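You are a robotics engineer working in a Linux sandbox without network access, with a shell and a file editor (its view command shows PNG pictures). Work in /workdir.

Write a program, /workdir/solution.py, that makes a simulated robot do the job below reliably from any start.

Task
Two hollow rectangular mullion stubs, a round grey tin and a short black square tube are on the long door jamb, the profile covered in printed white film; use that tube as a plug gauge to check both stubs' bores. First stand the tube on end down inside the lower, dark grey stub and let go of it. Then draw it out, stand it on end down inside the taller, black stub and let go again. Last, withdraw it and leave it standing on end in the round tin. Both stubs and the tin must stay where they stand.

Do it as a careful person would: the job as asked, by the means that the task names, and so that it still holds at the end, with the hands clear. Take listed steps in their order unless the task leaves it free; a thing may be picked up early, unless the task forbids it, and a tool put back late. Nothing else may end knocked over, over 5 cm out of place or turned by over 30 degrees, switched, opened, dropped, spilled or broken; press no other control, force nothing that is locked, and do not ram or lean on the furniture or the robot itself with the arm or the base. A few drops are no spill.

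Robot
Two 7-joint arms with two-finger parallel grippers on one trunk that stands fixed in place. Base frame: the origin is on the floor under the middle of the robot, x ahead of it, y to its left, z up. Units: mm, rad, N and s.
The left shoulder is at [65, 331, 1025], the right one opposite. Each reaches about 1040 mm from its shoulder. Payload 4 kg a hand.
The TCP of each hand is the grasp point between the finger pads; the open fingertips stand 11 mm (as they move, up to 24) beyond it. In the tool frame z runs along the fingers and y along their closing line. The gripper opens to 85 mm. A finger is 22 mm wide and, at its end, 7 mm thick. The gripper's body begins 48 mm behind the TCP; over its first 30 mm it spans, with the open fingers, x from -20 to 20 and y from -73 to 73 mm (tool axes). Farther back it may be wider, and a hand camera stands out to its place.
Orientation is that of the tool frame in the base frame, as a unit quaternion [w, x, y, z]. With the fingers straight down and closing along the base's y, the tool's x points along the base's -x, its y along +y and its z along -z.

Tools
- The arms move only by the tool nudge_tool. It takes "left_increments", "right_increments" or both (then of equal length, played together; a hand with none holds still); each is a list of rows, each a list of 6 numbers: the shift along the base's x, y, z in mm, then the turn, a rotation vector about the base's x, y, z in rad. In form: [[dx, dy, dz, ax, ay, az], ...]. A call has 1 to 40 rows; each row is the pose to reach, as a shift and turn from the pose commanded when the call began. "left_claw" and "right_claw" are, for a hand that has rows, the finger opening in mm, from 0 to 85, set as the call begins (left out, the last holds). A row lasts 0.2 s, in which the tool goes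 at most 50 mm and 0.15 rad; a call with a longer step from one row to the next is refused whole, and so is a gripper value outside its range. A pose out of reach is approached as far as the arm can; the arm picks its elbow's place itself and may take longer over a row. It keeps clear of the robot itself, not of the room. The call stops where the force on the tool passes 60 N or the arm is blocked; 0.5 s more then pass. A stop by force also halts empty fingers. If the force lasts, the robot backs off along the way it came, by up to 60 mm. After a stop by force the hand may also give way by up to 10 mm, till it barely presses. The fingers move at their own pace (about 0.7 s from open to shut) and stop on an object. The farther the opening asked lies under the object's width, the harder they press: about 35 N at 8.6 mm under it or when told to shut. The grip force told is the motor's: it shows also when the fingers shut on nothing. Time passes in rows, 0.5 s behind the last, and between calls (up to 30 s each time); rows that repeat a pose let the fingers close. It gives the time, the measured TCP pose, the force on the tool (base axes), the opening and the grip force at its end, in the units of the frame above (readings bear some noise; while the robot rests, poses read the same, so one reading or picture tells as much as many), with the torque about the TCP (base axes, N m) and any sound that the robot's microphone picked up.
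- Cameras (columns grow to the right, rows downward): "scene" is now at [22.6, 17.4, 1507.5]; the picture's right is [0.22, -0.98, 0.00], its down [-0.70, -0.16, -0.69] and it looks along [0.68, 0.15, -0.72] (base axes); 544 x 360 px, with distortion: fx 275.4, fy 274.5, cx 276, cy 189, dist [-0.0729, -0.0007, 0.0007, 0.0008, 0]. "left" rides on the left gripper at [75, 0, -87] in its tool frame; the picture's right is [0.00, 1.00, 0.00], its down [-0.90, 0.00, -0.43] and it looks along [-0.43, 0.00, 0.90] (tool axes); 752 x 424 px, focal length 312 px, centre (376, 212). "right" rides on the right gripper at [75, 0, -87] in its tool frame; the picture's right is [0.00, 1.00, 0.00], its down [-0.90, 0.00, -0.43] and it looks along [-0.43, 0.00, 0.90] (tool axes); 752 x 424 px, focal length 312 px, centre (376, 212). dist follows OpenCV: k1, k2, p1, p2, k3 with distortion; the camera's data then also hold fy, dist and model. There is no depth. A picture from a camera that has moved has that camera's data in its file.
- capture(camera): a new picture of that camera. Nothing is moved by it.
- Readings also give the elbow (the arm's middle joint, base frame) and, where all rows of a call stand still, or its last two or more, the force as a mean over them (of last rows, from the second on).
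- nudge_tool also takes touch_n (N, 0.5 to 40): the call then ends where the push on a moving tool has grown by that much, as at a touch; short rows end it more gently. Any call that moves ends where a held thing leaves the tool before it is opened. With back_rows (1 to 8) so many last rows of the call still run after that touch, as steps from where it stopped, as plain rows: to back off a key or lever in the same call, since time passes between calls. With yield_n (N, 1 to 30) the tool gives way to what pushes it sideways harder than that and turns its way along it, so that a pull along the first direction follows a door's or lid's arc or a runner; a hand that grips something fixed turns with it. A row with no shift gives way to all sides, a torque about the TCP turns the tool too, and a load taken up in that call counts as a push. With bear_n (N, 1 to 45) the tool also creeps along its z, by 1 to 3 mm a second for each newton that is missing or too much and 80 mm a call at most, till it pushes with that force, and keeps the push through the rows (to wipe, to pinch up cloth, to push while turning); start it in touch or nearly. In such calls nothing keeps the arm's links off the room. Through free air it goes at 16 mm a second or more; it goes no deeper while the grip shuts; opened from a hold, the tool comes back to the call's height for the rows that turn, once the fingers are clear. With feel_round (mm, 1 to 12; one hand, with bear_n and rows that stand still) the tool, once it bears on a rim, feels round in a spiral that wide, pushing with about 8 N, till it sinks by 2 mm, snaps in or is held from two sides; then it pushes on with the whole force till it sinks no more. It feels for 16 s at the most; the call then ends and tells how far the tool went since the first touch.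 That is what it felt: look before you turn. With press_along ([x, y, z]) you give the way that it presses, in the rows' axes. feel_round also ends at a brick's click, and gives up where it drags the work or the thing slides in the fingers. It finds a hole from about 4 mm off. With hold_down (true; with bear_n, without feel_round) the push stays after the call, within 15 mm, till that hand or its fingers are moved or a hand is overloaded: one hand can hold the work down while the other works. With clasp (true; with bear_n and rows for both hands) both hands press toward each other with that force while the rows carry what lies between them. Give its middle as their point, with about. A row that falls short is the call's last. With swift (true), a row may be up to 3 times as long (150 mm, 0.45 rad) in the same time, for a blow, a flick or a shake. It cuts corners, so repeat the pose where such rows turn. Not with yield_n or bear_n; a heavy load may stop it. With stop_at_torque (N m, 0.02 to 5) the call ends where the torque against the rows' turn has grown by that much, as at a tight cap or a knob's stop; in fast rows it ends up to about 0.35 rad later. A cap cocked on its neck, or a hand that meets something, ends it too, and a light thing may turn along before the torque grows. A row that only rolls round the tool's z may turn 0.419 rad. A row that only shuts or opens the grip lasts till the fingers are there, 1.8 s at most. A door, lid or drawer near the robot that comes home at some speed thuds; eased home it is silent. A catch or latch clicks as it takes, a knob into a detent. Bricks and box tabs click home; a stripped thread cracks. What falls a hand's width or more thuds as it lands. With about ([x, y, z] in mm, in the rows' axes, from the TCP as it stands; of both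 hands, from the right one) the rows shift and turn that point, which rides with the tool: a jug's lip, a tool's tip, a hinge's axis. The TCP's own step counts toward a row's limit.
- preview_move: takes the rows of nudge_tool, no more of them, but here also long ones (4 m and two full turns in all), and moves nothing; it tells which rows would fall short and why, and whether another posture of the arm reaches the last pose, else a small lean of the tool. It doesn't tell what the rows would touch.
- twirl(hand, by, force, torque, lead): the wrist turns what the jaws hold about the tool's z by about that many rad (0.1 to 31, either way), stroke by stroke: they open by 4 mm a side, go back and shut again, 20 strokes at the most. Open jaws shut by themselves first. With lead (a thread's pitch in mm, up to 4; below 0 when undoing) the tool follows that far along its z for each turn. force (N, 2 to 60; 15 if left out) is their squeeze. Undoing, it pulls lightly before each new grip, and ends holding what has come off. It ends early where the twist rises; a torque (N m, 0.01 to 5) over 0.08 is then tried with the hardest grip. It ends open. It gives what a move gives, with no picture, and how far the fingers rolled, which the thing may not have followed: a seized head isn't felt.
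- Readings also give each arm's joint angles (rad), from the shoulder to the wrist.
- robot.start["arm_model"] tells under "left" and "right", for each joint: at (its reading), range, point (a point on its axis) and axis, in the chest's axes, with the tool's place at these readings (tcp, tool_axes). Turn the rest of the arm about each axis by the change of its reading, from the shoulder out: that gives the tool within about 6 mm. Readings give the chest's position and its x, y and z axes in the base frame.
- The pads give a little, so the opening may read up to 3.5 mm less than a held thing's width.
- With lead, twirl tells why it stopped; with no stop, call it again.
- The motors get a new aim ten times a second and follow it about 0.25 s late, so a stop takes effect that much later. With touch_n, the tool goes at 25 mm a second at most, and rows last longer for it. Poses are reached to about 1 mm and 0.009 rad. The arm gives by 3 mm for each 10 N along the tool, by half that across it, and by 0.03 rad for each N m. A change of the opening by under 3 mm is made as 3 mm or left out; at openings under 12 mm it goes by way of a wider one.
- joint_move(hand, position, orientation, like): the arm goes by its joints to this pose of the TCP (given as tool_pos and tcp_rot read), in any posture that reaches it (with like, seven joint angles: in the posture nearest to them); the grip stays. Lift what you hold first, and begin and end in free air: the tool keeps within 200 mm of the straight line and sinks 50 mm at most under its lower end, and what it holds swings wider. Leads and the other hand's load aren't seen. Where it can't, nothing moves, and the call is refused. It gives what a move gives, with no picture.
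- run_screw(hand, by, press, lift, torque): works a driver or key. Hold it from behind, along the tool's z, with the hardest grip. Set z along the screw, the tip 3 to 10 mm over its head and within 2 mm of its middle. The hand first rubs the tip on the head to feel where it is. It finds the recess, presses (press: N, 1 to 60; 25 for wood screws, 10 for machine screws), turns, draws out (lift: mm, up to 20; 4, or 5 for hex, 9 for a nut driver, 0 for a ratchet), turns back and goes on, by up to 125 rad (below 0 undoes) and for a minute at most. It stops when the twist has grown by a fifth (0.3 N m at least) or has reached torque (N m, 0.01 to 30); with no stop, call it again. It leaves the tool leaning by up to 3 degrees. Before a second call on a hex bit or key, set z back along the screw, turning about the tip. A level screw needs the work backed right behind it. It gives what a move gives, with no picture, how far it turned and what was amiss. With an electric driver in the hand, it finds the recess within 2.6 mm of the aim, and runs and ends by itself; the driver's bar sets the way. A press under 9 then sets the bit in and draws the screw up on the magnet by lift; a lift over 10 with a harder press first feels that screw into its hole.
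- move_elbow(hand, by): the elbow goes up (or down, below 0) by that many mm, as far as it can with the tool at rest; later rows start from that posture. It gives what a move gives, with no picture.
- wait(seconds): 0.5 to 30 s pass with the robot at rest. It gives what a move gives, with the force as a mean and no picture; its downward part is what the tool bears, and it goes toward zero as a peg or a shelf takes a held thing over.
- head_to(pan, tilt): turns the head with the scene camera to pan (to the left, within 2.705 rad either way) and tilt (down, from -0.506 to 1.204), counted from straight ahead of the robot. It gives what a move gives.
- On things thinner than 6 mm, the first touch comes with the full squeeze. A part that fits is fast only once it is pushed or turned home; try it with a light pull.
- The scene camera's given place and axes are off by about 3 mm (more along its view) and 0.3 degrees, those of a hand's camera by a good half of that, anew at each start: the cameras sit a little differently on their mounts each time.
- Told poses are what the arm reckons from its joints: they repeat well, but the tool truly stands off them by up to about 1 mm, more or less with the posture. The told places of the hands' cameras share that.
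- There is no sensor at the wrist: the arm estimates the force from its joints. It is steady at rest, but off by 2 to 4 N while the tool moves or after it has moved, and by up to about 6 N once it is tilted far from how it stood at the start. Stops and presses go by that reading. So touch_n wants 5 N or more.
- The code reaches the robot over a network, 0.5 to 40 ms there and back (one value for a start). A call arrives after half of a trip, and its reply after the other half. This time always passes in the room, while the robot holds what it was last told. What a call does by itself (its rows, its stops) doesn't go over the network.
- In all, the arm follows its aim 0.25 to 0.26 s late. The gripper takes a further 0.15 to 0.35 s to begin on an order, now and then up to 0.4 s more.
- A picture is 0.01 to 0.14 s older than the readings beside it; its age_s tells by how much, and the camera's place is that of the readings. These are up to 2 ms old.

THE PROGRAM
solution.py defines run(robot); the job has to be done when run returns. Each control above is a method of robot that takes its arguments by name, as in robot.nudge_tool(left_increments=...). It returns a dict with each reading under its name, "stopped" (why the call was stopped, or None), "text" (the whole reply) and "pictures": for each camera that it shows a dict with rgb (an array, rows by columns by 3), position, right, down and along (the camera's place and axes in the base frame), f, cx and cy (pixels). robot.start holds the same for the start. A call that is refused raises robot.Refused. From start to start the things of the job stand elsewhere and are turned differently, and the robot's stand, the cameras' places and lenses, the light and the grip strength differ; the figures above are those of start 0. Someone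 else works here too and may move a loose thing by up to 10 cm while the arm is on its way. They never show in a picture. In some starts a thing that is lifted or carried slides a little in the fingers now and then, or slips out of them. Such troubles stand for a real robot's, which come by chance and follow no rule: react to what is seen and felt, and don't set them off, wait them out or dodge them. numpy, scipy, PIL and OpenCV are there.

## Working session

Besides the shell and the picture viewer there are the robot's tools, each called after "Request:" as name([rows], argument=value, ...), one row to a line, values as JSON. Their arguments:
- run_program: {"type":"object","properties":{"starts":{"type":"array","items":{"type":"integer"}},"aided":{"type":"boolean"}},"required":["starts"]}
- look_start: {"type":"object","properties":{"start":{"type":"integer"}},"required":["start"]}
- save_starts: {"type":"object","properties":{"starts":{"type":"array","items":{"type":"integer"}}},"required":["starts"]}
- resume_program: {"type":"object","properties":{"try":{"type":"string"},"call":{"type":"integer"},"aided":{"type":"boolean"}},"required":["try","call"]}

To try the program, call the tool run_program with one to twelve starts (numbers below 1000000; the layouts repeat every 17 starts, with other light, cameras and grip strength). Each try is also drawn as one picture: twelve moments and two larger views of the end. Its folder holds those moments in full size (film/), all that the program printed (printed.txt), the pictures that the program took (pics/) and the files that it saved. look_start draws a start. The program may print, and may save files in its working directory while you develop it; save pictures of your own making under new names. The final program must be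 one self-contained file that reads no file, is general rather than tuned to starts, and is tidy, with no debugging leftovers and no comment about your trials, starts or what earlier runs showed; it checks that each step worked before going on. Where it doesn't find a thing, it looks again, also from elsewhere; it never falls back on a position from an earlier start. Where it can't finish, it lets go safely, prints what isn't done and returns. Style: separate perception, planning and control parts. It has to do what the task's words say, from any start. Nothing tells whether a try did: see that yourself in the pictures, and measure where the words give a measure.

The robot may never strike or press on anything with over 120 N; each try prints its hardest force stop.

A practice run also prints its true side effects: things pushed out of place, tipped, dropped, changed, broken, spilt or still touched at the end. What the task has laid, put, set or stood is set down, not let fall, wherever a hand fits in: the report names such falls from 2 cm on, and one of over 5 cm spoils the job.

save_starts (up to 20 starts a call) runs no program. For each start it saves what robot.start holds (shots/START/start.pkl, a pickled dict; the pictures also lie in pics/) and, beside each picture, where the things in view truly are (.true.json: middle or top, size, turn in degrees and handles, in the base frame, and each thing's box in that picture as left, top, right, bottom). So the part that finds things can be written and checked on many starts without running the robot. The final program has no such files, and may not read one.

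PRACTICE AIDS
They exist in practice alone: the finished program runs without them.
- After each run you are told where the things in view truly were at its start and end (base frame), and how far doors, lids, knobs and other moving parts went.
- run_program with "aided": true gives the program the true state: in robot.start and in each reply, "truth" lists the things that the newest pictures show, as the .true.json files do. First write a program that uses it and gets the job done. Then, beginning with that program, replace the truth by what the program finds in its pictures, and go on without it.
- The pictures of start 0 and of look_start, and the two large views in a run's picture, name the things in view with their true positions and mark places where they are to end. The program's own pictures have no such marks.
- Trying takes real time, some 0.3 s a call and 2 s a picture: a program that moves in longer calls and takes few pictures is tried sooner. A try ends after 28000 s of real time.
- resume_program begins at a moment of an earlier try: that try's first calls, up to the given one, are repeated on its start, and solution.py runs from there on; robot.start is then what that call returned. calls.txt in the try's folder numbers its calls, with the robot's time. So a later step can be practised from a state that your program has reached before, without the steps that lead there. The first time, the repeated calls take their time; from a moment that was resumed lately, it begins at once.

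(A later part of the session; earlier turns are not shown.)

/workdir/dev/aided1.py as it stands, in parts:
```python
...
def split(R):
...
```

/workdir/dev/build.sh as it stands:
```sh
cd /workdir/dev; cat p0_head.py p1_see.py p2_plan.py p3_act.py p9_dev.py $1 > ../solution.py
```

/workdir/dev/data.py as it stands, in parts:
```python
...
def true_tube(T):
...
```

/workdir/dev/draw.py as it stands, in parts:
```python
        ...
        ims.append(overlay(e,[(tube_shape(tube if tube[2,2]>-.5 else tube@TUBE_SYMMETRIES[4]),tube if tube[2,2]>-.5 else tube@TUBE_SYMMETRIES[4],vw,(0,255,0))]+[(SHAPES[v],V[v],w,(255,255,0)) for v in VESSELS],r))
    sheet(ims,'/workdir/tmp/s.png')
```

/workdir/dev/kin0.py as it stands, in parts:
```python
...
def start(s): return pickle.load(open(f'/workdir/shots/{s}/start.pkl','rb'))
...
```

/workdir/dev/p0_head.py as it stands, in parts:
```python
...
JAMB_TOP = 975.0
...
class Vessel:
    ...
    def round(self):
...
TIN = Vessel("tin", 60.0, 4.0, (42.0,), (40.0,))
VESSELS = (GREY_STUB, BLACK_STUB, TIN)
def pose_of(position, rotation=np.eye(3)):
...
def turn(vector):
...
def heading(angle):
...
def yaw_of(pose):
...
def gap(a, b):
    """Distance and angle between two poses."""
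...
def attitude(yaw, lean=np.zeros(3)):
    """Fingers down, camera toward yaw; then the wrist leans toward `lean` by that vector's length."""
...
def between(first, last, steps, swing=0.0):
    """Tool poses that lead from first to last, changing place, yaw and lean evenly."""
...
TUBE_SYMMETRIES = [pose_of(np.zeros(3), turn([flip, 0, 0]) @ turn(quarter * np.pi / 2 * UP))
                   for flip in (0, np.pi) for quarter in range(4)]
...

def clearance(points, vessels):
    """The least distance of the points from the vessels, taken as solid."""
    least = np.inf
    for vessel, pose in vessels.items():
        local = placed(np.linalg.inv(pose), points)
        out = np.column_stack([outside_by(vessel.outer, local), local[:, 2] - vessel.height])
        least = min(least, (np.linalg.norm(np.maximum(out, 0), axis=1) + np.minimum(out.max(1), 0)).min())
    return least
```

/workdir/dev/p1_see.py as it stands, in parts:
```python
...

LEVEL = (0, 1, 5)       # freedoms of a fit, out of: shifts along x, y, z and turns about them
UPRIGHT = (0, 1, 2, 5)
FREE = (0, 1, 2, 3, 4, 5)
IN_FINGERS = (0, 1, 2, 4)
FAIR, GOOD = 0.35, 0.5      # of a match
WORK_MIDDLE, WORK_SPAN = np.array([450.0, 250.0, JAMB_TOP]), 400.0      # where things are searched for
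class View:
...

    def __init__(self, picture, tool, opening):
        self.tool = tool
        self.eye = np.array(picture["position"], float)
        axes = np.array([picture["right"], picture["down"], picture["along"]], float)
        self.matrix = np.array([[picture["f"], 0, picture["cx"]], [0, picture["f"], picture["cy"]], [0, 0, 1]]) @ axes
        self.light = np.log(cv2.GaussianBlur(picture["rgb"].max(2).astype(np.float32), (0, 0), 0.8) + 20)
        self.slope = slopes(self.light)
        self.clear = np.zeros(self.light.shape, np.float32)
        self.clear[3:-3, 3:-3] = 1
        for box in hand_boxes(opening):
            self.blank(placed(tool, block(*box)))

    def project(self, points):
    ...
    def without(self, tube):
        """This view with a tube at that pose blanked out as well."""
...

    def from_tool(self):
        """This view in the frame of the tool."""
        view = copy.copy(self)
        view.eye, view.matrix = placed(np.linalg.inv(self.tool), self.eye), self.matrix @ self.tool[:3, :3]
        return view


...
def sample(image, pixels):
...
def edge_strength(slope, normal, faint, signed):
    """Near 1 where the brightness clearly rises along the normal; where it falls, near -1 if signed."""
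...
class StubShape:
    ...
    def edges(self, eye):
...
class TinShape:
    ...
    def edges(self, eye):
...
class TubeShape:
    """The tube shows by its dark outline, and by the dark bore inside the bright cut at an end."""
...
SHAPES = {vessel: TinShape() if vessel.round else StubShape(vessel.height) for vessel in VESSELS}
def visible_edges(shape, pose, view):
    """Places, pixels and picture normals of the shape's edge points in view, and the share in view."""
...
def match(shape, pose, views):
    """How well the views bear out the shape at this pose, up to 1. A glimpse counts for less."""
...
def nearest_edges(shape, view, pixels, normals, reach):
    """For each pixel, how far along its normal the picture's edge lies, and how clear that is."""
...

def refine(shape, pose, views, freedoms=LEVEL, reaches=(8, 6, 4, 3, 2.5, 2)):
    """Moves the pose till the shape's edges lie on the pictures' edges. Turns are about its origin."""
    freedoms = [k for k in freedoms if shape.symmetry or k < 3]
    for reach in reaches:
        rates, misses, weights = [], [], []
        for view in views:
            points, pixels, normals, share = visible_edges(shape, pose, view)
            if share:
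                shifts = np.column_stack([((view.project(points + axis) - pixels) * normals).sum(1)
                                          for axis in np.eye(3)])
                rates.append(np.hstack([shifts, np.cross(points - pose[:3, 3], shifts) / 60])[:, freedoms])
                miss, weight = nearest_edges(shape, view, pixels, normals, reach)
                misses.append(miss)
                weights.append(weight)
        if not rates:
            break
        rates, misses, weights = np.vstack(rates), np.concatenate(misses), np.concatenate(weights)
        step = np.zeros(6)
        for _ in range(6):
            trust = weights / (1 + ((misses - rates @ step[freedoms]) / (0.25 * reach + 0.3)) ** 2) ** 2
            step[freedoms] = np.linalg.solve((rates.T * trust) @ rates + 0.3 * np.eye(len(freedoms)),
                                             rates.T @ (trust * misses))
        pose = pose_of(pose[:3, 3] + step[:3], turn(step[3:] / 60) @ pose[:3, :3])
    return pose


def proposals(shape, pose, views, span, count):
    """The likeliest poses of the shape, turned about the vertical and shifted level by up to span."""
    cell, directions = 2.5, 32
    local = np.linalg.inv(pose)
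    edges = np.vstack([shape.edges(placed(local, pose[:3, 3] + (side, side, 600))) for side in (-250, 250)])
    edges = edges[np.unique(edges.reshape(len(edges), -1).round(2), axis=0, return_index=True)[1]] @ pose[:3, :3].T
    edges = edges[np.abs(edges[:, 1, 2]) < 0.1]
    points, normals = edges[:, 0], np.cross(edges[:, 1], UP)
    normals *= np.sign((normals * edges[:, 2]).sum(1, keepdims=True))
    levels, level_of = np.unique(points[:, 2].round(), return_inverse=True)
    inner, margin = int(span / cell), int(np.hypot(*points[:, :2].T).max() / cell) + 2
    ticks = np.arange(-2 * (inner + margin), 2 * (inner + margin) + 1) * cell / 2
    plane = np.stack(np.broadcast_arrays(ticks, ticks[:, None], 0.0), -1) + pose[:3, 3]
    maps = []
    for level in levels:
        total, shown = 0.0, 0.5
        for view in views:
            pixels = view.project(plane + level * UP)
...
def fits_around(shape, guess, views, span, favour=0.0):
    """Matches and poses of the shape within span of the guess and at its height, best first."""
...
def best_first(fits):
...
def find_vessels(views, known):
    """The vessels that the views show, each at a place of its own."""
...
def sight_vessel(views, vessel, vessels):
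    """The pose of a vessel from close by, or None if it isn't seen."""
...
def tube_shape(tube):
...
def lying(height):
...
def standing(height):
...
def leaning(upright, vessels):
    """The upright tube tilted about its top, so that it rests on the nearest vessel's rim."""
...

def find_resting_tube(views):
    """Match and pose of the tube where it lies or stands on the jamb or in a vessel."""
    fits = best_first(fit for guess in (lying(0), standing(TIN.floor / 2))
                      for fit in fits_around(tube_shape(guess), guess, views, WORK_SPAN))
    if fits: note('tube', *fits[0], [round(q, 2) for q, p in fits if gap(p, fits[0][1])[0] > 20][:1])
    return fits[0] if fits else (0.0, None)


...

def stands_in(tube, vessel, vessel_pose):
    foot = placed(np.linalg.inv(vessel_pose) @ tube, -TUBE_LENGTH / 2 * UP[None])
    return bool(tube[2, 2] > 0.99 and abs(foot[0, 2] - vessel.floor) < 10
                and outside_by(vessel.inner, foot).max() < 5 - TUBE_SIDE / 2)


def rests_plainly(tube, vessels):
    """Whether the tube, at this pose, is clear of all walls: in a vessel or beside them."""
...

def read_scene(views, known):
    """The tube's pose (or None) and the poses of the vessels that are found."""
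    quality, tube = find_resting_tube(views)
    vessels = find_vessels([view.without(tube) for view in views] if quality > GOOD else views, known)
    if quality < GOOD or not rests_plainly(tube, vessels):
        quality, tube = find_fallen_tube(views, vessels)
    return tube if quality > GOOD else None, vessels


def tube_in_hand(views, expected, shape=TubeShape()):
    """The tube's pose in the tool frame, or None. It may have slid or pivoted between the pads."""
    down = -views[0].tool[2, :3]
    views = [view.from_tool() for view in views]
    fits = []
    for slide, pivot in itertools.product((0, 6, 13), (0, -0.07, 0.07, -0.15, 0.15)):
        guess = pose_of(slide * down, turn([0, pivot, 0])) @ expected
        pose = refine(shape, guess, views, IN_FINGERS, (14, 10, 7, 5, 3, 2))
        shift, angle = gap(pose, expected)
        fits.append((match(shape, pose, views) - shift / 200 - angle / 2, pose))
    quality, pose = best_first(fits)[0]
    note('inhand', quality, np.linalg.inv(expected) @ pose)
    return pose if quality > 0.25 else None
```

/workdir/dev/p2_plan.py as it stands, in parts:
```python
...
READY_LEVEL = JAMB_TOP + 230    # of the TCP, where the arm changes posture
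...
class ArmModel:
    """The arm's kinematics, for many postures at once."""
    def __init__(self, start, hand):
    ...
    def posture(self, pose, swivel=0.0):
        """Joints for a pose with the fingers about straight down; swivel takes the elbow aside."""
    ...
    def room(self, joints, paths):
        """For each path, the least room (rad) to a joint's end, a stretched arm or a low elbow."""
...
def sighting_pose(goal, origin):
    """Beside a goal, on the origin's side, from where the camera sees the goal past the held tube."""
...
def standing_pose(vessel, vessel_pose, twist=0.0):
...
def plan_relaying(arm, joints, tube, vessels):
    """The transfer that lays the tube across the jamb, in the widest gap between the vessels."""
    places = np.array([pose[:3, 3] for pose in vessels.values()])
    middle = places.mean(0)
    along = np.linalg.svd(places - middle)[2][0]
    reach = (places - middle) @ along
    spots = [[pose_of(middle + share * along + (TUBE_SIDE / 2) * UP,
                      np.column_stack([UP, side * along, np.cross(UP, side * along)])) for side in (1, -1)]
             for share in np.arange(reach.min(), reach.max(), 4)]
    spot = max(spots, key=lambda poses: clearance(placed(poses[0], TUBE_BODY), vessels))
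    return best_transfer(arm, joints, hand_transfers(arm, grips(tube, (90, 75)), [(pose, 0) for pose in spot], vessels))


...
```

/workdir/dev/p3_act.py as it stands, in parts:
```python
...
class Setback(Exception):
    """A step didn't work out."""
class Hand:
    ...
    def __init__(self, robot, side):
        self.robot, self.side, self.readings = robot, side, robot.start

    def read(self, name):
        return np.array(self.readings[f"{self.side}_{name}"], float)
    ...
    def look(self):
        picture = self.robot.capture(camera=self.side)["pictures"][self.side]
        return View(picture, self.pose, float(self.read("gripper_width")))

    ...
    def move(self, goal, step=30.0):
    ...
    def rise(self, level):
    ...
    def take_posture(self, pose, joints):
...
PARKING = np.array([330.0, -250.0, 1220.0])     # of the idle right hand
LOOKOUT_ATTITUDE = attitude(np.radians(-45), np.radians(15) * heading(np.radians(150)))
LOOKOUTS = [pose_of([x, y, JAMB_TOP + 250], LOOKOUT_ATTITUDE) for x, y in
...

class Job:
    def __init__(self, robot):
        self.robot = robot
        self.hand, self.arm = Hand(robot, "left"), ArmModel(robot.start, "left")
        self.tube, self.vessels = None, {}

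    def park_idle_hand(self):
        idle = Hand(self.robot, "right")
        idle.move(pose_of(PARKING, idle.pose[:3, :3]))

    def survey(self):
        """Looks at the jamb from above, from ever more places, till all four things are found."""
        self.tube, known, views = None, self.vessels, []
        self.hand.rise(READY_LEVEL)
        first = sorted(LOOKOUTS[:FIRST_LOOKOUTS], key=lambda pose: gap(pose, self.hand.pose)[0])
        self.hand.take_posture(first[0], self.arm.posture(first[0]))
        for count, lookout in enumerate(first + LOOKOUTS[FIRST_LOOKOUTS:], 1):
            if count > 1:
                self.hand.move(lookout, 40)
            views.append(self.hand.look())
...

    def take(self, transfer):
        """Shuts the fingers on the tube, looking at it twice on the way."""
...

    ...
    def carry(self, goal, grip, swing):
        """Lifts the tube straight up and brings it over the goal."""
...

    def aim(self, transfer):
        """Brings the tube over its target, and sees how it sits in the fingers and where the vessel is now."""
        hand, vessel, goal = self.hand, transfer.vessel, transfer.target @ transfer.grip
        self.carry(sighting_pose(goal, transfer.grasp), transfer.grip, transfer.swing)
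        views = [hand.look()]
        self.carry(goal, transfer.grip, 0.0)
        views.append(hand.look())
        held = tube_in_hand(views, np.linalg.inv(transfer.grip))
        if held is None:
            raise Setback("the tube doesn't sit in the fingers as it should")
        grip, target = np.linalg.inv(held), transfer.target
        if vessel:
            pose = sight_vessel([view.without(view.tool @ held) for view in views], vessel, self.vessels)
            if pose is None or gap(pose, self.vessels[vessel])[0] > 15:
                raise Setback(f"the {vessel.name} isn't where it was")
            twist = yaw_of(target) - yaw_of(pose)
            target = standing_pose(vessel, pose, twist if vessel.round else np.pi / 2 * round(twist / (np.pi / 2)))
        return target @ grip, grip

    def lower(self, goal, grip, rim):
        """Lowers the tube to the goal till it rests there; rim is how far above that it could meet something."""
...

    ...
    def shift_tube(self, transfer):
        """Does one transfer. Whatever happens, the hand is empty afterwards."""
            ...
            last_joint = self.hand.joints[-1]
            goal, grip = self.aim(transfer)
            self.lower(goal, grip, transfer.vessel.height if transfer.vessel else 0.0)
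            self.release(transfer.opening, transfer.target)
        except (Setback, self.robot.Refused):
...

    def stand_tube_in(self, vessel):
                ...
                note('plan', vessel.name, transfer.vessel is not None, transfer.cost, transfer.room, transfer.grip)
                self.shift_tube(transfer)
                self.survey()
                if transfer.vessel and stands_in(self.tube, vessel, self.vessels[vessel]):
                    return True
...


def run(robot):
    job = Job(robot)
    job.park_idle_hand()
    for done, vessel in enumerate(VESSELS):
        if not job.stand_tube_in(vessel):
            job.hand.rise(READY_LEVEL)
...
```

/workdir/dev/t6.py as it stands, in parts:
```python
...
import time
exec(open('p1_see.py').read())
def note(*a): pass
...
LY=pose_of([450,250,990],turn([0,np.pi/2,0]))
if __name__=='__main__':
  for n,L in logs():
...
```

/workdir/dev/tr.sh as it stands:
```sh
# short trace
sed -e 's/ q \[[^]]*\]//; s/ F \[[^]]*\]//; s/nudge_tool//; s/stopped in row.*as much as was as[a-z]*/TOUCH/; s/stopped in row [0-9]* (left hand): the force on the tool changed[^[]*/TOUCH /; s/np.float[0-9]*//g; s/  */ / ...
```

```bash
cd /workdir/dev; cp p1_see.py p1_v1.py; cp p3_act.py p3_v1.py; python3 - <<'E'
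s=open('p1_see.py').read()
def rep(a,b):
    global s
    assert s.count(a)==1,(s.count(a),a)
    s=s.replace(a,b)
rep('''    def __init__(self, picture, tool, opening):
        self.tool = tool
        self.eye = np.array(picture["position"], float)
''','''    def __init__(self, picture, tool, opening, mount):
        self.tool = tool
        self.eye = picture["position"] + tool[:3, :3] @ mount
''')
rep('''    def from_tool(self):
''','''    def remounted(self, mount):
        """This view with the camera shifted on the hand, along the tool's axes."""
        view = copy.copy(self)
        view.eye = self.eye + self.tool[:3, :3] @ mount
        return view

    def from_tool(self):
''')
a=s.index('def refine('); b=s.index('def proposals(')
s=s[:a]+'''def edge_misses(shape, pose, view, reach):
    """For each edge point in view: how it moves with the six freedoms, its miss and its weight."""
    points, pixels, normals, share = visible_edges(shape, pose, view)
    if not share:
        return np.zeros((0, 6)), np.zeros(0), np.zeros(0)
    shifts = np.column_stack([((view.project(points + axis) - pixels) * normals).sum(1) for axis in np.eye(3)])
    turns = np.cross(points - pose[:3, 3], shifts) / LEVER * bool(shape.symmetry)
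    return np.hstack([shifts, turns]), *nearest_edges(shape, view, pixels, normals, reach)


def robust_step(parts, reach):
    """The least squares step for sets of rates, misses and weights; far misses count for little."""
    rates, misses, weights = (np.concatenate(column) for column in zip(*parts))
    step = np.zeros(rates.shape[1])
    for _ in range(6):
        trust = weights / (1 + ((misses - rates @ step) / (0.25 * reach + 0.3)) ** 2) ** 2
        step = np.linalg.solve((rates.T * trust) @ rates + 0.3 * np.eye(len(step)), rates.T @ (trust * misses))
    return step


def stepped(pose, freedoms, step):
    change = step @ np.eye(6)[freedoms]
    return pose_of(pose[:3, 3] + change[:3], turn(change[3:] / LEVER) @ pose[:3, :3])


def refine(shape, pose, views, freedoms=LEVEL, reaches=(8, 6, 4, 3, 2.5, 2)):
    """Moves the pose till the shape's edges lie on the pictures' edges. Turns are about its origin."""
    for reach in reaches:
        parts = [edge_misses(shape, pose, view, reach) for view in views]
        pose = stepped(pose, freedoms, robust_step([(rates[:, freedoms], *rest) for rates, *rest in parts], reach))
    return pose


def fit_mount(views, vessels):
    """How far the camera sits off its told place on the hand, from views with the hand turned both ways."""
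    mount, poses = np.zeros(3), dict(vessels)
    for reach in (6, 5, 4, 3, 2.5, 2, 2) if vessels else ():
        parts = []
        for view, (vessel, pose) in itertools.product(views, poses.items()):
            rates, *rest = edge_misses(SHAPES[vessel], pose, view.remounted(mount), reach)
            own = [rates[:, LEVEL] * (other == vessel) for other in poses]
            parts.append((np.hstack([-rates[:, :3] @ view.tool[:3, :3]] + own), *rest))
        steps = robust_step(parts, reach).reshape(-1, 3)
        mount = mount + steps[0]
        poses = {vessel: stepped(pose, LEVEL, step) for (vessel, pose), step in zip(poses.items(), steps[1:])}
    note('mount', mount)
    return mount if np.linalg.norm(mount) < 10 else np.zeros(3)


'''+s[b:]
rep('''LEVEL = (0, 1, 5)       # freedoms of a fit, out of: shifts along x, y, z and turns about them
UPRIGHT = (0, 1, 2, 5)
FREE = (0, 1, 2, 3, 4, 5)
IN_FINGERS = (0, 1, 2, 4)
''','''LEVEL = [0, 1, 5]       # freedoms of a fit, out of: shifts along x, y, z and turns about them
UPRIGHT = [0, 1, 2, 5]
FREE = [0, 1, 2, 3, 4, 5]
IN_FINGERS = [0, 1, 2, 4]
LEVER = 60.0            # a fit weighs a turn by the shift that it makes at this distance
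''')
rep('''    edges = edges[np.abs(edges[:, 1, 2]) < 0.1]
''','''    edges = edges[np.abs(edges[:, 1, 2]) < 0.1]
    if not len(edges):
        return []
''')
a=s.index('def find_resting_tube('); b=s.index('def stands_in(')
s=s[:a]+'''def best_tube(fits, vessels):
    """Match and pose of the best fit that is at or beside the row of vessels."""
    if len(vessels) > 1:
        middle, along = row_of(vessels)
        fits = [fit for fit in fits if abs(np.cross(along, fit[1][:3, 3] - middle)[2]) < 200]
    fits = best_first(fits)
    if fits: note('tube', *fits[0], [round(q, 2) for q, p in fits if gap(p, fits[0][1])[0] > 20][:1])
    return fits[0] if fits else (0.0, None)


def resting_fits(views):
    """Fits of the tube lying or standing on the jamb, or standing in a vessel."""
    return [fit for guess in (lying(0), standing(TIN.floor / 2))
            for fit in fits_around(tube_shape(guess), guess, views, WORK_SPAN)]


def fallen_fits(views, vessels):
    """Fits of the tube wherever it may have fallen: propped up, leaning or beside the jamb."""
    guesses = [pose for height in (-45, -25, 15, 30, 45, 65)
               for pose in proposals(TubeShape(), lying(height), views, WORK_SPAN, 6)]
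    guesses += [leaning(pose, vessels) for height in ((-3, -14, -25) if vessels else ())
                for pose in proposals(TubeShape(), standing(height), views, WORK_SPAN, 6)]
    poses = [refine(tube_shape(guess), guess, views, FREE, (14, 12, 10, 8, 6, 4, 3, 2, 2)) for guess in guesses]
    return [(match(tube_shape(pose), pose, views), pose) for pose in poses]


'''+s[b:]
a=s.index('def read_scene('); b=s.index('def tube_in_hand(')
s=s[:a]+'''def read_scene(views, known, expected):
    """The tube's pose (or None) and the poses of the vessels that are found."""
    quality, tube = 0.0, None
    if expected is not None:
        quality, tube = best_tube(fits_around(tube_shape(expected), expected, views, 40.0, 0.08), known)
    if quality < GOOD:
        quality, tube = best_tube(resting_fits(views), known)
    vessels = find_vessels([view.without(tube) for view in views] if quality > GOOD else views, known)
    if quality < GOOD or not rests_plainly(tube, vessels):
        quality, tube = best_tube(fallen_fits(views, vessels), vessels)
    return tube if quality > GOOD else None, vessels


'''+s[b:]
open('p1_see.py','w').write(s)

s=open('p0_head.py').read()
rep('''def clearance(points, vessels):''','''def row_of(vessels):
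    """The middle of the vessels and the direction of their row."""
    places = np.array([pose[:3, 3] for pose in vessels.values()])
    return places.mean(0), np.linalg.svd(places - places.mean(0))[2][0]


def clearance(points, vessels):''')
open('p0_head.py','w').write(s)

s=open('p2_plan.py').read()
rep('''    places = np.array([pose[:3, 3] for pose in vessels.values()])
    middle = places.mean(0)
    along = np.linalg.svd(places - middle)[2][0]
    reach = (places - middle) @ along
''','''    middle, along = row_of(vessels)
    reach = [(pose[:3, 3] - middle) @ along for pose in vessels.values()]
''')
rep('np.arange(reach.min(), reach.max(), 4)','np.arange(min(reach), max(reach), 4)')
open('p2_plan.py','w').write(s)

s=open('p3_act.py').read()
rep('''        self.robot, self.side, self.readings = robot, side, robot.start
''','''        self.robot, self.side, self.readings = robot, side, robot.start
        self.camera_mount = np.zeros(3)
''')
rep('''float(self.read("gripper_width")))''','''float(self.read("gripper_width")), self.camera_mount)''')
a=s.index('LOOKOUT_ATTITUDE ='); b=s.index('class Job')
s=s[:a]+'''LOOKOUT_ATTITUDE = attitude(np.radians(-45), np.radians(10) * heading(np.radians(165)))
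LOOKOUTS = [pose_of([x, y, JAMB_TOP + 250], LOOKOUT_ATTITUDE) for x, y in
            ((300, 165), (420, 285), (540, 405), (520, 210), (350, 70), (380, 380))]
FIRST_LOOKOUTS = 3      # the others serve when something isn't found
COUNTER_LOOKOUT = pose_of([450, 230, JAMB_TOP + 250], attitude(np.radians(135), np.radians(10) * heading(np.radians(-135))))


'''+s[b:]
a=s.index('    def survey(self):'); b=s.index('    def take(self')
s=s[:a]+'''    def views_from(self, lookouts):
        """Goes to one lookout after the other and gives the view from each."""
        self.hand.rise(READY_LEVEL)
        self.hand.take_posture(lookouts[0], self.arm.posture(lookouts[0]))
        yield self.hand.look()
        for lookout in lookouts[1:]:
            self.hand.move(lookout, 40)
            yield self.hand.look()

    def calibrate_camera(self):
        views = [*self.views_from([COUNTER_LOOKOUT]), *self.views_from(LOOKOUTS[:FIRST_LOOKOUTS])]
        self.vessels = find_vessels(views, {})
        self.hand.camera_mount = fit_mount(views, self.vessels)

    def survey(self, expected=None):
        """Looks at the jamb from above, from ever more places, till all four things are found."""
        self.tube, known, views = None, self.vessels, []
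        first = sorted(LOOKOUTS[:FIRST_LOOKOUTS], key=lambda pose: gap(pose, self.hand.pose)[0])
        for view in self.views_from(first + LOOKOUTS[FIRST_LOOKOUTS:]):
            views.append(view)
            if len(views) >= FIRST_LOOKOUTS:
                tube, known = read_scene(views, known, expected)
                self.vessels = {**self.vessels, **known}
                if tube is not None and len(known) == len(VESSELS):
                    self.tube = tube
                    return
        missing = [vessel.name for vessel in VESSELS if vessel not in known] + ["tube"] * (tube is None)
        raise Setback(f"not found: {', '.join(missing)}")

'''+s[b:]
a=s.index('    def aim(self'); b=s.index('    def lower(self')
s=s[:a]+'''    def aim(self, transfer):
        """Brings the tube over its target, and sets grip and target to what is seen there."""
        hand, vessel, goal = self.hand, transfer.vessel, transfer.target @ transfer.grip
        self.carry(sighting_pose(goal, transfer.grasp), transfer.grip, transfer.swing)
        views = [hand.look()]
        self.carry(goal, transfer.grip, 0.0)
        views.append(hand.look())
        held = tube_in_hand(views, np.linalg.inv(transfer.grip))
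        if held is None:
            raise Setback("the tube doesn't sit in the fingers as it should")
        transfer.grip = np.linalg.inv(held)
        if vessel:
            pose = sight_vessel([view.without(view.tool @ held) for view in views], vessel, self.vessels)
            if pose is None or gap(pose, self.vessels[vessel])[0] > 15:
                raise Setback(f"the {vessel.name} isn't where it was")
            twist = yaw_of(transfer.target) - yaw_of(pose)
            transfer.target = standing_pose(vessel, pose, twist if vessel.round else np.pi / 2 * round(twist / (np.pi / 2)))

'''+s[b:]
rep('''            goal, grip = self.aim(transfer)
            self.lower(goal, grip, transfer.vessel.height if transfer.vessel else 0.0)
''','''            self.aim(transfer)
            self.lower(transfer.target @ transfer.grip, transfer.grip, transfer.vessel.height if transfer.vessel else 0.0)
''')
rep('''                self.shift_tube(transfer)
                self.survey()
''','''                self.shift_tube(transfer)
                self.survey(transfer.target)
''')
rep('''    job.park_idle_hand()
''','''    job.park_idle_hand()
    job.calibrate_camera()
''')
open('p3_act.py','w').write(s)
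E
sed -i 's/def view(e): return View(e\[.pic.\],tool_of(e),e\[.state.\]\[.left_gripper_width.\])/def view(e,m=np.zeros(3)): return View(e["pic"],tool_of(e),e["state"]["left_gripper_width"],m)/' t6.py
sh build.sh; cat > t11.py <<'E'
import kin0
exec(open('../solution.py').read())
arm=ArmModel(kin0.start(0),'left')
for L in LOOKOUTS+[COUNTER_LOOKOUT]:
    q=arm.posture(L); print(L[:3,3],q,arm.room(q[None],np.array([[L]])))
for i in range(3):
    seq=sorted(LOOKOUTS[:3],key=lambda p:gap(p,LOOKOUTS[i])[0])+LOOKOUTS[3:]; path=[]
    for a,b in zip(seq,seq[1:]): path+=between(a,b,5)
    print(arm.room(arm.posture(seq[0])[None],np.array([path])))
E
python3 t11.py
cat > t13.py <<'E'
from t6 import *
L=pickle.load(open('/workdir/runs/006_start9/log.pkl','rb'))
vs=[view(e) for e in L[:3]]; t0=time.time()
V=find_vessels(vs,{}); print(time.time()-t0); print(fit_mount(vs,V)); t0=time.time()
print(read_scene(vs,V,None)[0],time.time()-t0)
E
python3 t13.py
```

```text
[ 300.  165. 1225.] [ 0.68 -0.14  0.01  1.43  0.07  1.7   0.13] [0.35]
[ 420.  285. 1225.] [ 0.1   0.02 -0.    1.28 -0.03  1.67  0.68] [0.37]
[ 540.  405. 1225.] [-0.2   0.35  0.01  0.87 -0.08  1.77  0.97] [0.27]
[ 520.  210. 1225.] [ 0.26  0.3   0.01  0.94 -0.01  1.73  0.54] [0.31]
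[ 350.   70. 1225.] [0.81 0.1  0.01 1.2  0.09 1.7  0.01] [0.34]
[ 380.  380. 1225.] [-0.25 -0.06 -0.01  1.36 -0.08  1.69  1.01] [0.35]
[ 450.  230. 1225.] [ 0.39  0.18  0.02  1.09  0.16  1.79 -2.68] [0.25]
[0.25]
[0.27]
[0.31]
3.041935443878174
[ 1.45  1.22 -4.45]
[[ -0.    -0.71  -0.71 543.52]
 [  0.    -0.71   0.71 403.75]
 [ -1.     0.     0.   990.  ]
 [  0.     0.     0.     1.  ]] 4.064103364944458
```

Request:
run_program(starts=[9,15,20,31], aided=true)

```text
start 9: the program ran to its end; ended at 158 s after 94 calls; force stops 0; side effects: none; picture: runs/007_start9/film.png
truly, at the start (base frame, mm): square tube offcut middle [544.0, 403.0, 990.0], turned 45.0 degrees; short mullion stub bore top [322.0, 182.0, 975.0], turned -44.0 degrees; black mullion stub bore top [456.0, 339.0, 975.0], turned 11.0 degrees; scrap tin top [646.0, 464.0, 979.0], turned -22.0 degrees; black mullion stub middle [460.0, 340.0, 1007.0], turned 11.0 degrees; short mullion stub middle [325.0, 180.0, 997.0], turned -44.0 degrees; jamb end channel middle [231.0, 86.0, 959.0], slid to 7.0 (shut 0.0, open 20.0); scrap tin middle [646.0, 464.0, 1005.0], turned -22.0 degrees; white wedge middle [665.0, 170.0, 935.0], turned -45.0 degrees; front jamb screw middle [707.0, 566.0, 964.0], turned -45.0 degrees; short black offcut middle [535.0, -133.0, 812.0], turned 61.0 degrees; teal tapping block middle [569.0, -123.0, 813.0], turned -25.0 degrees
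truly, at the end (base frame, mm): short mullion stub bore top [322.0, 182.0, 975.0], turned -44.0 degrees; scrap tin top [646.0, 464.0, 979.0], turned -22.0 degrees; short mullion stub middle [325.0, 180.0, 997.0], turned -44.0 degrees; jamb end channel middle [231.0, 86.0, 959.0], slid to 7.0 (shut 0.0, open 20.0); black mullion stub middle [460.0, 340.0, 1007.0], turned 11.0 degrees; long grey offcut middle [443.0, -265.0, 805.0], turned -35.0 degrees; long thin white offcut middle [450.0, -314.0, 802.0], turned -30.0 degrees; steel air screwdriver middle [507.0, -339.0, 834.0], turned -27.0 degrees
truly, parts that move: jamb end channel slides from 0 (shut) to 20 (open) mm: 7 at the start, 7 to 7 on the way, 7 at the end
Both bores are checked and the tube stands in the tin.

start 15: the program ran to its end; ended at 899 s after 142 calls; force stops 0; side effects: none; picture: runs/007_start15/film.png
truly, at the start (base frame, mm): square tube offcut middle [508.0, 336.0, 990.0], turned 90.0 degrees; short mullion stub bore top [287.0, 147.0, 975.0], turned -44.0 degrees; black mullion stub bore top [356.0, 236.0, 975.0], turned -56.0 degrees; scrap tin top [594.0, 480.0, 979.0], turned 97.0 degrees; short mullion stub middle [290.0, 144.0, 997.0], turned -44.0 degrees; black mullion stub middle [358.0, 233.0, 1007.0], turned -56.0 degrees; jamb end channel middle [196.0, 51.0, 959.0], slid to 7.0 (shut 0.0, open 20.0); scrap tin middle [594.0, 480.0, 1005.0], turned 97.0 degrees; white wedge middle [629.0, 135.0, 935.0], turned -45.0 degrees; black head profile middle [295.0, 829.0, 952.0], turned -45.0 degrees
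truly, at the end (base frame, mm): square tube offcut middle [359.0, 235.0, 1050.0], turned -147.0 degrees; short mullion stub bore top [287.0, 147.0, 975.0], turned -44.0 degrees; black mullion stub bore top [356.0, 236.0, 975.0], turned -56.0 degrees; scrap tin top [594.0, 480.0, 979.0], turned 97.0 degrees; black mullion stub middle [358.0, 233.0, 1007.0], turned -56.0 degrees; scrap tin middle [594.0, 480.0, 1005.0], turned 97.0 degrees; short mullion stub middle [290.0, 144.0, 997.0], turned -44.0 degrees; jamb end channel middle [196.0, 51.0, 959.0], slid to 7.0 (shut 0.0, open 20.0); long grey offcut middle [408.0, -300.0, 805.0], turned -35.0 degrees; driver bit middle [466.0, -208.0, 810.0], turned 49.0 degrees; driver bit middle [475.0, -215.0, 810.0], turned 49.0 degrees; long thin white offcut middle [414.0, -349.0, 802.0], turned -30.0 degrees; steel air screwdriver middle [472.0, -374.0, 834.0], turned -27.0 degrees; steel air screwdriver trigger middle [496.0, -333.0, 820.0], slid to -0.0 (shut 0.0, open 6.0); small bit box middle [471.0, -211.0, 807.0], turned -41.0 degrees; tall white offcut middle [516.0, -218.0, 815.0], turned -26.0 degrees
truly, parts that move: jamb end channel slides from 0 (shut) to 20 (open) mm: 7 at the start, 7 to 7 on the way, 7 at the end; steel air screwdriver trigger slides from 0 (shut) to 6 (open) mm: -0 at the start, -0 to -0 on the way, -0 at the end; steel air screwdriver direction switch slides from 0 (shut) to 12 (open) mm: 0 at the start, 0 to 0 on the way, 0 at the end
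Setback with the black stub: not found: tube.
Setback with the black stub: there is no room to take hold of the tube.
Setback with the black stub: not found: tube.
Setback with the black stub: not found: tube.
Setback with the black stub: not found: tube.
Setback with the black stub: there is no room to take hold of the tube.
Setback with the black stub: not found: tube.
Not done: standing the tube in the black stub, then the tin.

start 20: the program ran to its end; ended at 1022 s after 172 calls; force stops 0; side effects: none; picture: runs/007_start20/film.png
truly, at the start (base frame, mm): square tube offcut middle [544.0, 322.0, 990.0], turned -92.0 degrees; short mullion stub bore top [322.0, 112.0, 975.0], turned -44.0 degrees; black mullion stub bore top [429.0, 207.0, 975.0], turned -123.0 degrees; scrap tin top [650.0, 439.0, 979.0], turned -45.0 degrees; short mullion stub middle [325.0, 109.0, 997.0], turned -44.0 degrees; black mullion stub middle [427.0, 204.0, 1007.0], turned -123.0 degrees; jamb end channel middle [231.0, 16.0, 959.0], slid to 7.0 (shut 0.0, open 20.0); scrap tin middle [650.0, 439.0, 1005.0], turned -45.0 degrees; white wedge middle [665.0, 99.0, 935.0], turned -45.0 degrees; black head profile middle [330.0, 794.0, 952.0], turned -45.0 degrees
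truly, at the end (base frame, mm): square tube offcut middle [428.0, 206.0, 1050.0], turned 57.0 degrees; short mullion stub bore top [322.0, 112.0, 975.0], turned -44.0 degrees; black mullion stub bore top [429.0, 207.0, 975.0], turned -123.0 degrees; black mullion stub middle [427.0, 204.0, 1007.0], turned -123.0 degrees; scrap tin middle [650.0, 439.0, 1005.0], turned -45.0 degrees; short mullion stub middle [325.0, 109.0, 997.0], turned -44.0 degrees; jamb end channel middle [231.0, 16.0, 959.0], slid to 7.0 (shut 0.0, open 20.0); long grey offcut middle [443.0, -336.0, 805.0], turned -35.0 degrees; driver bit middle [502.0, -243.0, 810.0], turned 49.0 degrees; driver bit middle [510.0, -250.0, 810.0], turned 49.0 degrees
truly, parts that move: jamb end channel slides from 0 (shut) to 20 (open) mm: 7 at the start, 7 to 7 on the way, 7 at the end
Setback with the black stub: not found: tube.
Setback with the black stub: not found: tube.
Setback with the black stub: not found: tube.
Setback with the black stub: not found: tube.
Setback with the black stub: not found: tube.
Setback with the black stub: not found: tube.
Setback with the black stub: not found: tube.
Not done: standing the tube in the black stub, then the tin.

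start 31: the program ran to its end; ended at 197 s after 120 calls; force stops 0; side effects: none; picture: runs/007_start31/film.png
truly, at the start (base frame, mm): square tube offcut middle [505.0, 332.0, 990.0], turned -43.0 degrees; short mullion stub bore top [322.0, 112.0, 975.0], turned -44.0 degrees; black mullion stub bore top [421.0, 215.0, 975.0], turned -45.0 degrees; scrap tin top [623.0, 451.0, 979.0], turned -127.0 degrees; short mullion stub middle [325.0, 109.0, 997.0], turned -44.0 degrees; black mullion stub middle [424.0, 212.0, 1007.0], turned -45.0 degrees; jamb end channel middle [231.0, 16.0, 959.0], slid to 7.0 (shut 0.0, open 20.0); scrap tin middle [623.0, 451.0, 1005.0], turned -127.0 degrees; white wedge middle [665.0, 99.0, 935.0], turned -45.0 degrees; short black offcut middle [535.0, -203.0, 812.0], turned 61.0 degrees; teal tapping block middle [569.0, -193.0, 813.0], turned -25.0 degrees; driver bit middle [502.0, -243.0, 810.0], turned 49.0 degrees; driver bit middle [510.0, -250.0, 810.0], turned 49.0 degrees; tall white offcut middle [551.0, -253.0, 815.0], turned -26.0 degrees; small bit box middle [506.0, -247.0, 807.0], turned -41.0 degrees
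truly, at the end (base frame, mm): square tube offcut middle [622.0, 451.0, 1054.0], turned 45.0 degrees; short mullion stub bore top [322.0, 112.0, 975.0], turned -44.0 degrees; black mullion stub bore top [421.0, 215.0, 975.0], turned -45.0 degrees; scrap tin top [623.0, 451.0, 979.0], turned -127.0 degrees; short mullion stub middle [325.0, 109.0, 997.0], turned -44.0 degrees; black mullion stub middle [424.0, 212.0, 1007.0], turned -45.0 degrees; jamb end channel middle [231.0, 16.0, 959.0], slid to 7.0 (shut 0.0, open 20.0); long grey offcut middle [443.0, -336.0, 805.0], turned -35.0 degrees; driver bit middle [502.0, -243.0, 810.0], turned 49.0 degrees; driver bit middle [510.0, -250.0, 810.0], turned 49.0 degrees
truly, parts that move: jamb end channel slides from 0 (shut) to 20 (open) mm: 7 at the start, 7 to 7 on the way, 7 at the end
Both bores are checked and the tube stands in the tin.
```

```bash
cd /workdir; for s in 9 31; do sh dev/tr.sh 007_start$s | grep -v '^#' | cut -c1-120; done; for s in 15 20; do echo; sh dev/tr.sh 007_start$s | grep -E -v '^#[0-9]+ [0-9]' | cut -c1-120 | head -48 | grep -v vessel; done
```

```text
vessel black stub 0.59 [456.9 339.5 975. ] yaw 11 z [0. 0. 1.] [(0.29)]
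vessel tin 0.59 [642.9 462.3 975. ] yaw 0 z [0. 0. 1.] [(0.36)]
vessel grey stub 0.44 [324.9 182.7 975. ] yaw -44 z [0. 0. 1.] [(0.35)]
mount [ 0.49 -0.85 -3.7 ]
tube 0.75 [543.8 403.7 990. ] yaw 135 z [-0.71 0.71 0. ] [(0.44)]
vessel black stub 0.66 [457.2 339.6 975. ] yaw 11 z [0. 0. 1.] [(0.3)]
vessel tin 0.58 [645.4 465.6 975. ] yaw 0 z [0. 0. 1.] [(0.43)]
vessel grey stub 0.56 [323.3 181.5 975. ] yaw -44 z [0. 0. 1.] [(0.35)]
plan grey stub True 1.01 0.14 [13.7 0. 50. ] yaw 0 z [-0.71 0. -0.71]
track 0.54 [543.6 403.9 990. ] yaw -74 z [-0.71 0.71 0. ] [(0.44)]
inhand 0.53 [-2.9 -0.6 1.6] yaw 0 z [-0.04 0. 1. ]
inhand 0.59 [-2.8 -0.9 -0.7] yaw 0 z [0.09 0. 1. ]
sight grey stub 0.59 [322.8 182.5 975. ] yaw -44 z [0. 0. 1.] [(0.37)]
tube 0.51 [ 319.9 184.1 1050. ] yaw 136 z [0. 0. 1.] [(0.29)]
vessel grey stub 0.65 [323.3 181.5 975. ] yaw -44 z [0. 0. 1.] [(0.36)]
vessel black stub 0.64 [457.2 339.7 975. ] yaw 11 z [0. 0. 1.] [(0.31)]
vessel tin 0.58 [645.8 465.3 975. ] yaw 0 z [0. 0. 1.] [(0.33)]
plan black stub True 0.24 0.25 [ 0. 0. 42.] yaw 0 z [ 0. 0. -1.]
track 0.65 [ 319.6 184. 1050. ] yaw -44 z [0. 0. 1.] [(0.35)]
inhand 0.61 [-1. -0.6 0.1] yaw 0 z [0.01 0. 1. ]
inhand 0.58 [-0.1 -0. -0.5] yaw 0 z [-0. 0. 1.]
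sight black stub 0.54 [457.6 339.4 975. ] yaw 11 z [0. 0. 1.] [(0.21)]
tube 0.56 [ 457.1 340.9 1050. ] yaw 11 z [0. 0. 1.] [(0.25)]
vessel black stub 0.63 [457.2 340.1 975. ] yaw 11 z [0. 0. 1.] [(0.33)]
vessel tin 0.58 [645.8 465.9 975. ] yaw 0 z [0. 0. 1.] [(0.36)]
vessel grey stub 0.56 [323.2 181.4 975. ] yaw -44 z [0. 0. 1.] [(0.36)]
plan tin True 0.50 0.22 [ 1. 0. 42.] yaw 0 z [-0.21 0. -0.98]
track 0.43 [ 456.9 340.6 1050. ] yaw -79 z [0. 0. 1.] [(0.37)]
inhand 0.58 [-0.5 -0. -0.7] yaw 0 z [0. 0. 1.]
inhand 0.68 [-0.4 -0.8 -1.3] yaw 0 z [-0.01 0. 1. ]
sight tin 0.56 [646.9 464.4 975. ] yaw 0 z [0. 0. 1.] [(0.28)]
tube 0.72 [ 647.7 464.6 1054. ] yaw -136 z [0. 0. 1.] [(0.27)]
vessel black stub 0.64 [457. 339.6 975. ] yaw 11 z [0. 0. 1.] [(0.31)]
vessel tin 0.59 [645.2 465.3 975. ] yaw 0 z [0. 0. 1.] [(0.36)]
vessel grey stub 0.55 [322.9 181.1 975. ] yaw -44 z [0. 0. 1.] [(0.37)]
vessel tin 0.64 [625. 453. 975.] yaw 0 z [0. 0. 1.] [(0.31)]
vessel black stub 0.44 [424.6 213.5 975. ] yaw -45 z [0. 0. 1.] [(0.25)]
mount [-1.18 1.33 -2.56]
tube 0.68 [504.6 332.3 990. ] yaw 48 z [0.67 0.74 0. ] [(0.28)]
vessel tin 0.68 [624.4 452.9 975. ] yaw 0 z [0. 0. 1.] [(0.32)]
vessel black stub 0.60 [422.4 213.6 975. ] yaw -45 z [0. 0. 1.] [(0.35)]
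vessel grey stub 0.43 [323.8 110. 975. ] yaw -44 z [0. 0. 1.] [(0.26)]
plan grey stub False 0.50 0.17 [13. 0. 5.] yaw 0 z [-1. 0. -0.]
track 0.72 [506.3 332.5 990. ] yaw -104 z [-0.68 -0.74 -0. ] [(0.35)]
inhand 0.57 [-0.8 0.2 1.5] yaw 0 z [-0.04 0. 1. ]
inhand 0.69 [-0.7 -0.1 1.4] yaw 0 z [0. 0. 1.]
tube 0.71 [520.5 330.5 990. ] yaw 0 z [-0.76 0.65 0. ] [(0.26)]
vessel tin 0.65 [625. 451.8 975. ] yaw 0 z [0. 0. 1.] [(0.33)]
vessel black stub 0.62 [422.5 213.7 975. ] yaw -45 z [0. 0. 1.] [(0.37)]
vessel grey stub 0.49 [324. 110.6 975. ] yaw -44 z [0. 0. 1.] [(0.26)]
plan grey stub True 0.70 0.18 [13.7 0. 35. ] yaw 0 z [-0.71 0. -0.71]
track 0.66 [519.4 331.8 990. ] yaw 0 z [-0.75 0.66 0. ] [(0.52)]
inhand 0.56 [-0.5 1.2 -0. ] yaw 0 z [-0.01 0. 1. ]
inhand 0.72 [-1.1 0.8 -2.2] yaw 0 z [-0. 0. 1.]
sight grey stub 0.51 [323.2 110. 975. ] yaw -44 z [0. 0. 1.] [(0.35)]
tube 0.65 [ 323.2 110.8 1050. ] yaw 135 z [0. 0. 1.] [(0.18)]
vessel tin 0.66 [624.6 451.2 975. ] yaw 0 z [0. 0. 1.] [(0.31)]
vessel black stub 0.63 [422.4 213.4 975. ] yaw -45 z [0. 0. 1.] [(0.37)]
vessel grey stub 0.56 [323.8 110.2 975. ] yaw -44 z [0. 0. 1.] [(0.26)]
plan black stub True 0.11 0.24 [ 0. 0. 42.] yaw 0 z [ 0. 0. -1.]
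track 0.56 [ 323.2 110.7 1050. ] yaw -44 z [0. 0. 1.] [(0.38)]
inhand 0.55 [-1.5 0.6 -0.4] yaw 0 z [0.01 0. 1. ]
inhand 0.58 [-1.2 0. -1.3] yaw 0 z [-0. 0. 1.]
sight black stub 0.53 [422.7 213.5 975. ] yaw -45 z [0. 0. 1.] [(0.3)]
tube 0.50 [ 421.7 212.3 1050. ] yaw -45 z [0. 0. 1.] [(0.14)]
vessel tin 0.68 [624.9 451.6 975. ] yaw 0 z [0. 0. 1.] [(0.31)]
vessel black stub 0.67 [422.4 213.2 975. ] yaw -45 z [0. 0. 1.] [(0.35)]
vessel grey stub 0.50 [323.5 109.9 975. ] yaw -44 z [0. 0. 1.] [(0.3)]
plan tin True 0.45 0.10 [ 1. 0. 42.] yaw 0 z [-0.21 0. -0.98]
track 0.56 [ 421.8 211.8 1050. ] yaw -135 z [0. 0. 1.] [(0.34)]
inhand 0.53 [-1.3 -0.3 -0.3] yaw 0 z [0. 0. 1.]
inhand 0.55 [-1.2 -0.2 1. ] yaw 0 z [-0.02 0. 1. ]
sight tin 0.52 [622.5 449.4 975. ] yaw 0 z [0. 0. 1.] [(0.24)]
tube 0.64 [ 621.7 450.8 1054. ] yaw -134 z [0. 0. 1.] [(0.32)]
vessel tin 0.71 [625.4 451.8 975. ] yaw 0 z [0. 0. 1.] [(0.3)]
vessel black stub 0.62 [422.5 213.4 975. ] yaw -45 z [0. 0. 1.] [(0.36)]
vessel grey stub 0.50 [323.8 110.3 975. ] yaw -44 z [0. 0. 1.] [(0.26)]

#4 picture p0
#6 picture p1
#8 picture p2
#10 picture p3
mount [ 0.63 1.04 -4.89]
#12 picture p4
#14 picture p5
#16 picture p6
tube 0.68 [508.6 336.7 990. ] yaw -0 z [ 1. -0. 0.] [(0.38)]
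plan grey stub True 2.24 0.04 [15. 0. 50.] yaw 0 z [-0.82 0. -0.57]
#20 picture p7
track 0.74 [507.6 336.7 990. ] yaw -151 z [-1. 0. -0.] [(0.25)]
#23 picture p8
inhand 0.51 [0.9 0.2 1.8] yaw 0 z [-0. 0. 1.]
#27 picture p9
#30 picture p10
inhand 0.76 [ 0.2 0.4 -0.8] yaw 0 z [0. 0. 1.]
sight grey stub 0.52 [286.5 147.4 975. ] yaw -44 z [0. 0. 1.] [(0.23)]
#38 picture p11
#40 picture p12
#42 picture p13
tube 0.54 [ 286.3 148.7 1050. ] yaw 136 z [0. 0. 1.] [(0.3)]
plan black stub True 0.13 0.25 [ 0. 0. 42.] yaw 0 z [ 0. 0. -1.]
#46 picture p14
track 0.70 [ 286.1 148.8 1050. ] yaw -44 z [0. 0. 1.] [(0.43)]
#49 picture p15
inhand 0.60 [-1.4 0.3 0.7] yaw 0 z [0.01 0. 1. ]
#53 picture p16
#56 picture p17
inhand 0.51 [-0.7 0.2 -0.2] yaw 0 z [-0.01 0. 1. ]
sight black stub 0.51 [357.1 235.4 975. ] yaw -56 z [0. 0. 1.] [(0.19)]
#64 picture p18
#66 picture p19
#68 picture p20
tube 0.49 [ 358.4 235.9 1050. ] yaw -57 z [0. 0. 1.] [(0.25)]
tube 0.38 [ 358.3 235.9 1052. ] yaw 33 z [0. 0. 1.] [(0.38)]

#4 picture p0
#6 picture p1
#8 picture p2
#10 picture p3
mount [ 2.76 -0.47 -1.8 ]
#12 picture p4
#14 picture p5
#16 picture p6
tube 0.50 [541.9 321.4 990. ] yaw 178 z [-1. 0.03 0. ] [(0.26)]
plan grey stub False 0.42 0.11 [13. 0. 5.] yaw 0 z [-1. 0. -0.]
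#20 picture p7
track 0.68 [542.5 322.2 990. ] yaw -31 z [-1. 0.03 0. ] [(0.35)]
#23 picture p8
inhand 0.67 [-1.9 -0.3 -0.2] yaw 0 z [0.01 0. 1. ]
#27 picture p9
#30 picture p10
inhand 0.66 [-4.5 0.8 -0.6] yaw 0 z [0.01 0. 1. ]
#38 picture p11
#40 picture p12
#42 picture p13
tube 0.64 [544.3 330.6 990. ] yaw 0 z [-0.71 0.7 0. ] [(0.17)]
plan grey stub True 0.75 0.14 [13.7 0. 35. ] yaw 0 z [-0.71 0. -0.71]
#46 picture p14
track 0.51 [545.3 329.8 990. ] yaw 0 z [-0.71 0.71 0. ] [(0.39)]
#49 picture p15
inhand 0.50 [-1.3 0.3 -4.2] yaw 0 z [-0.01 0. 1. ]
#53 picture p16
#56 picture p17
inhand 0.65 [-2. 1.3 -0.5] yaw 0 z [0.01 0. 1. ]
sight grey stub 0.44 [322.1 108.6 975. ] yaw -44 z [0. 0. 1.] [(0.35)]
#64 picture p18
#66 picture p19
#68 picture p20
tube 0.59 [ 322.6 111.1 1050. ] yaw 137 z [0. 0. 1.] [(0.23)]
plan black stub True 0.11 0.25 [ 0. 0. 42.] yaw 0 z [ 0. 0. -1.]
#72 picture p21
```

```bash
cd /workdir/dev; sh tr.sh 007_start20 | grep -E -v '^#[0-9]+ [0-9]' | cut -c1-120 | sed -n 49,66p | grep -v vessel; cat > crop.py <<'E'
from t6 import *
import re
def load(r):
    d=glob.glob(f'/workdir/runs/{int(r.split("_")[0]):03d}_start{r.split("_")[1]}')[0]
    m=re.search(r'mount \[(.*)\]',open(d+'/trace.txt').read())
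    return pickle.load(open(d+'/log.pkl','rb')),np.array(m.group(1).split(),float) if m else np.zeros(3)
def up(t): return t if t[2,2]>-.5 else t@TUBE_SYMMETRIES[4]
if __name__=='__main__':
  ims=[]
  for a in sys.argv[1:]:
    r,tags=a.split(':'); L,mt=load(r)
    for tag in tags.split(','):
        e=L[int(tag)]; vw=view(e,mt); tube=up(true_tube(e['truth'])); sh=tube_shape(tube)
        c=vw.project(tube[:3,3]+[0,0,25]); S=3; W=80
        M=np.array([[S,0,S*(W-c[0])],[0,S,S*(W-c[1])]]); m=cv2.warpAffine((255*(e['pic']['rgb'][...,::-1]/255)**.7).astype(np.uint8),M,(2*W*S,2*W*S),flags=cv2.INTER_CUBIC)
        _,px,nr,share=visible_edges(sh,tube,vw)
        if share:
            st=edge_strength(sample(vw.slope,px[:,None]+np.array([-1,0,1])[:,None]*nr[:,None]),nr[:,None],sh.faint,sh.signed).max(1)
            for p,s in zip(px,st): cv2.circle(m,tuple(np.rint((M@[*p,1])*8).astype(int)),9,(0,255,0) if s>.4 else (0,0,255),-1,cv2.LINE_AA,3)
        cv2.putText(m,f'{r} {tag} {match(sh,tube,[vw]):.2f}',(5,20),0,0.6,(0,255,255),2); ims.append(m)
  while len(ims)%3: ims.append(ims[0]*0)
  cv2.imwrite('/workdir/tmp/s.png',np.vstack([np.hstack(ims[i:i+3]) for i in range(0,len(ims),3)]))
E
python3 crop.py 7_15:18,19,20 7_20:25,26,27
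```

```text
track 0.57 [ 322.1 111.1 1050. ] yaw -134 z [0. 0. 1.] [(0.35)]
#75 picture p22
inhand 0.49 [-0.4 0.5 -2.4] yaw 0 z [-0.03 0. 1. ]
#79 picture p23
#82 picture p24
inhand 0.45 [-0.5 0.6 -0.4] yaw 0 z [-0. 0. 1.]
sight black stub 0.50 [428.4 205.4 975. ] yaw -123 z [0. 0. 1.] [(0.26)]
#90 picture p25
#92 picture p26
#94 picture p27
tube 0.47 [ 427.4 206.2 1050. ] yaw -127 z [0. 0. 1.] [(0.33)]
tube 0.33 [ 428.6 205.9 1052. ] yaw 57 z [0. 0. 1.] [(0.29)]
tube 0.46 [ 73.6 39.5 1054.8] yaw -169 z [ 0.96 0.21 -0.17] [(0.41)]
#96 picture p28
tube 0.43 [ 426.9 206.5 1050. ] yaw -124 z [0. 0. 1.] [(0.28)]
```

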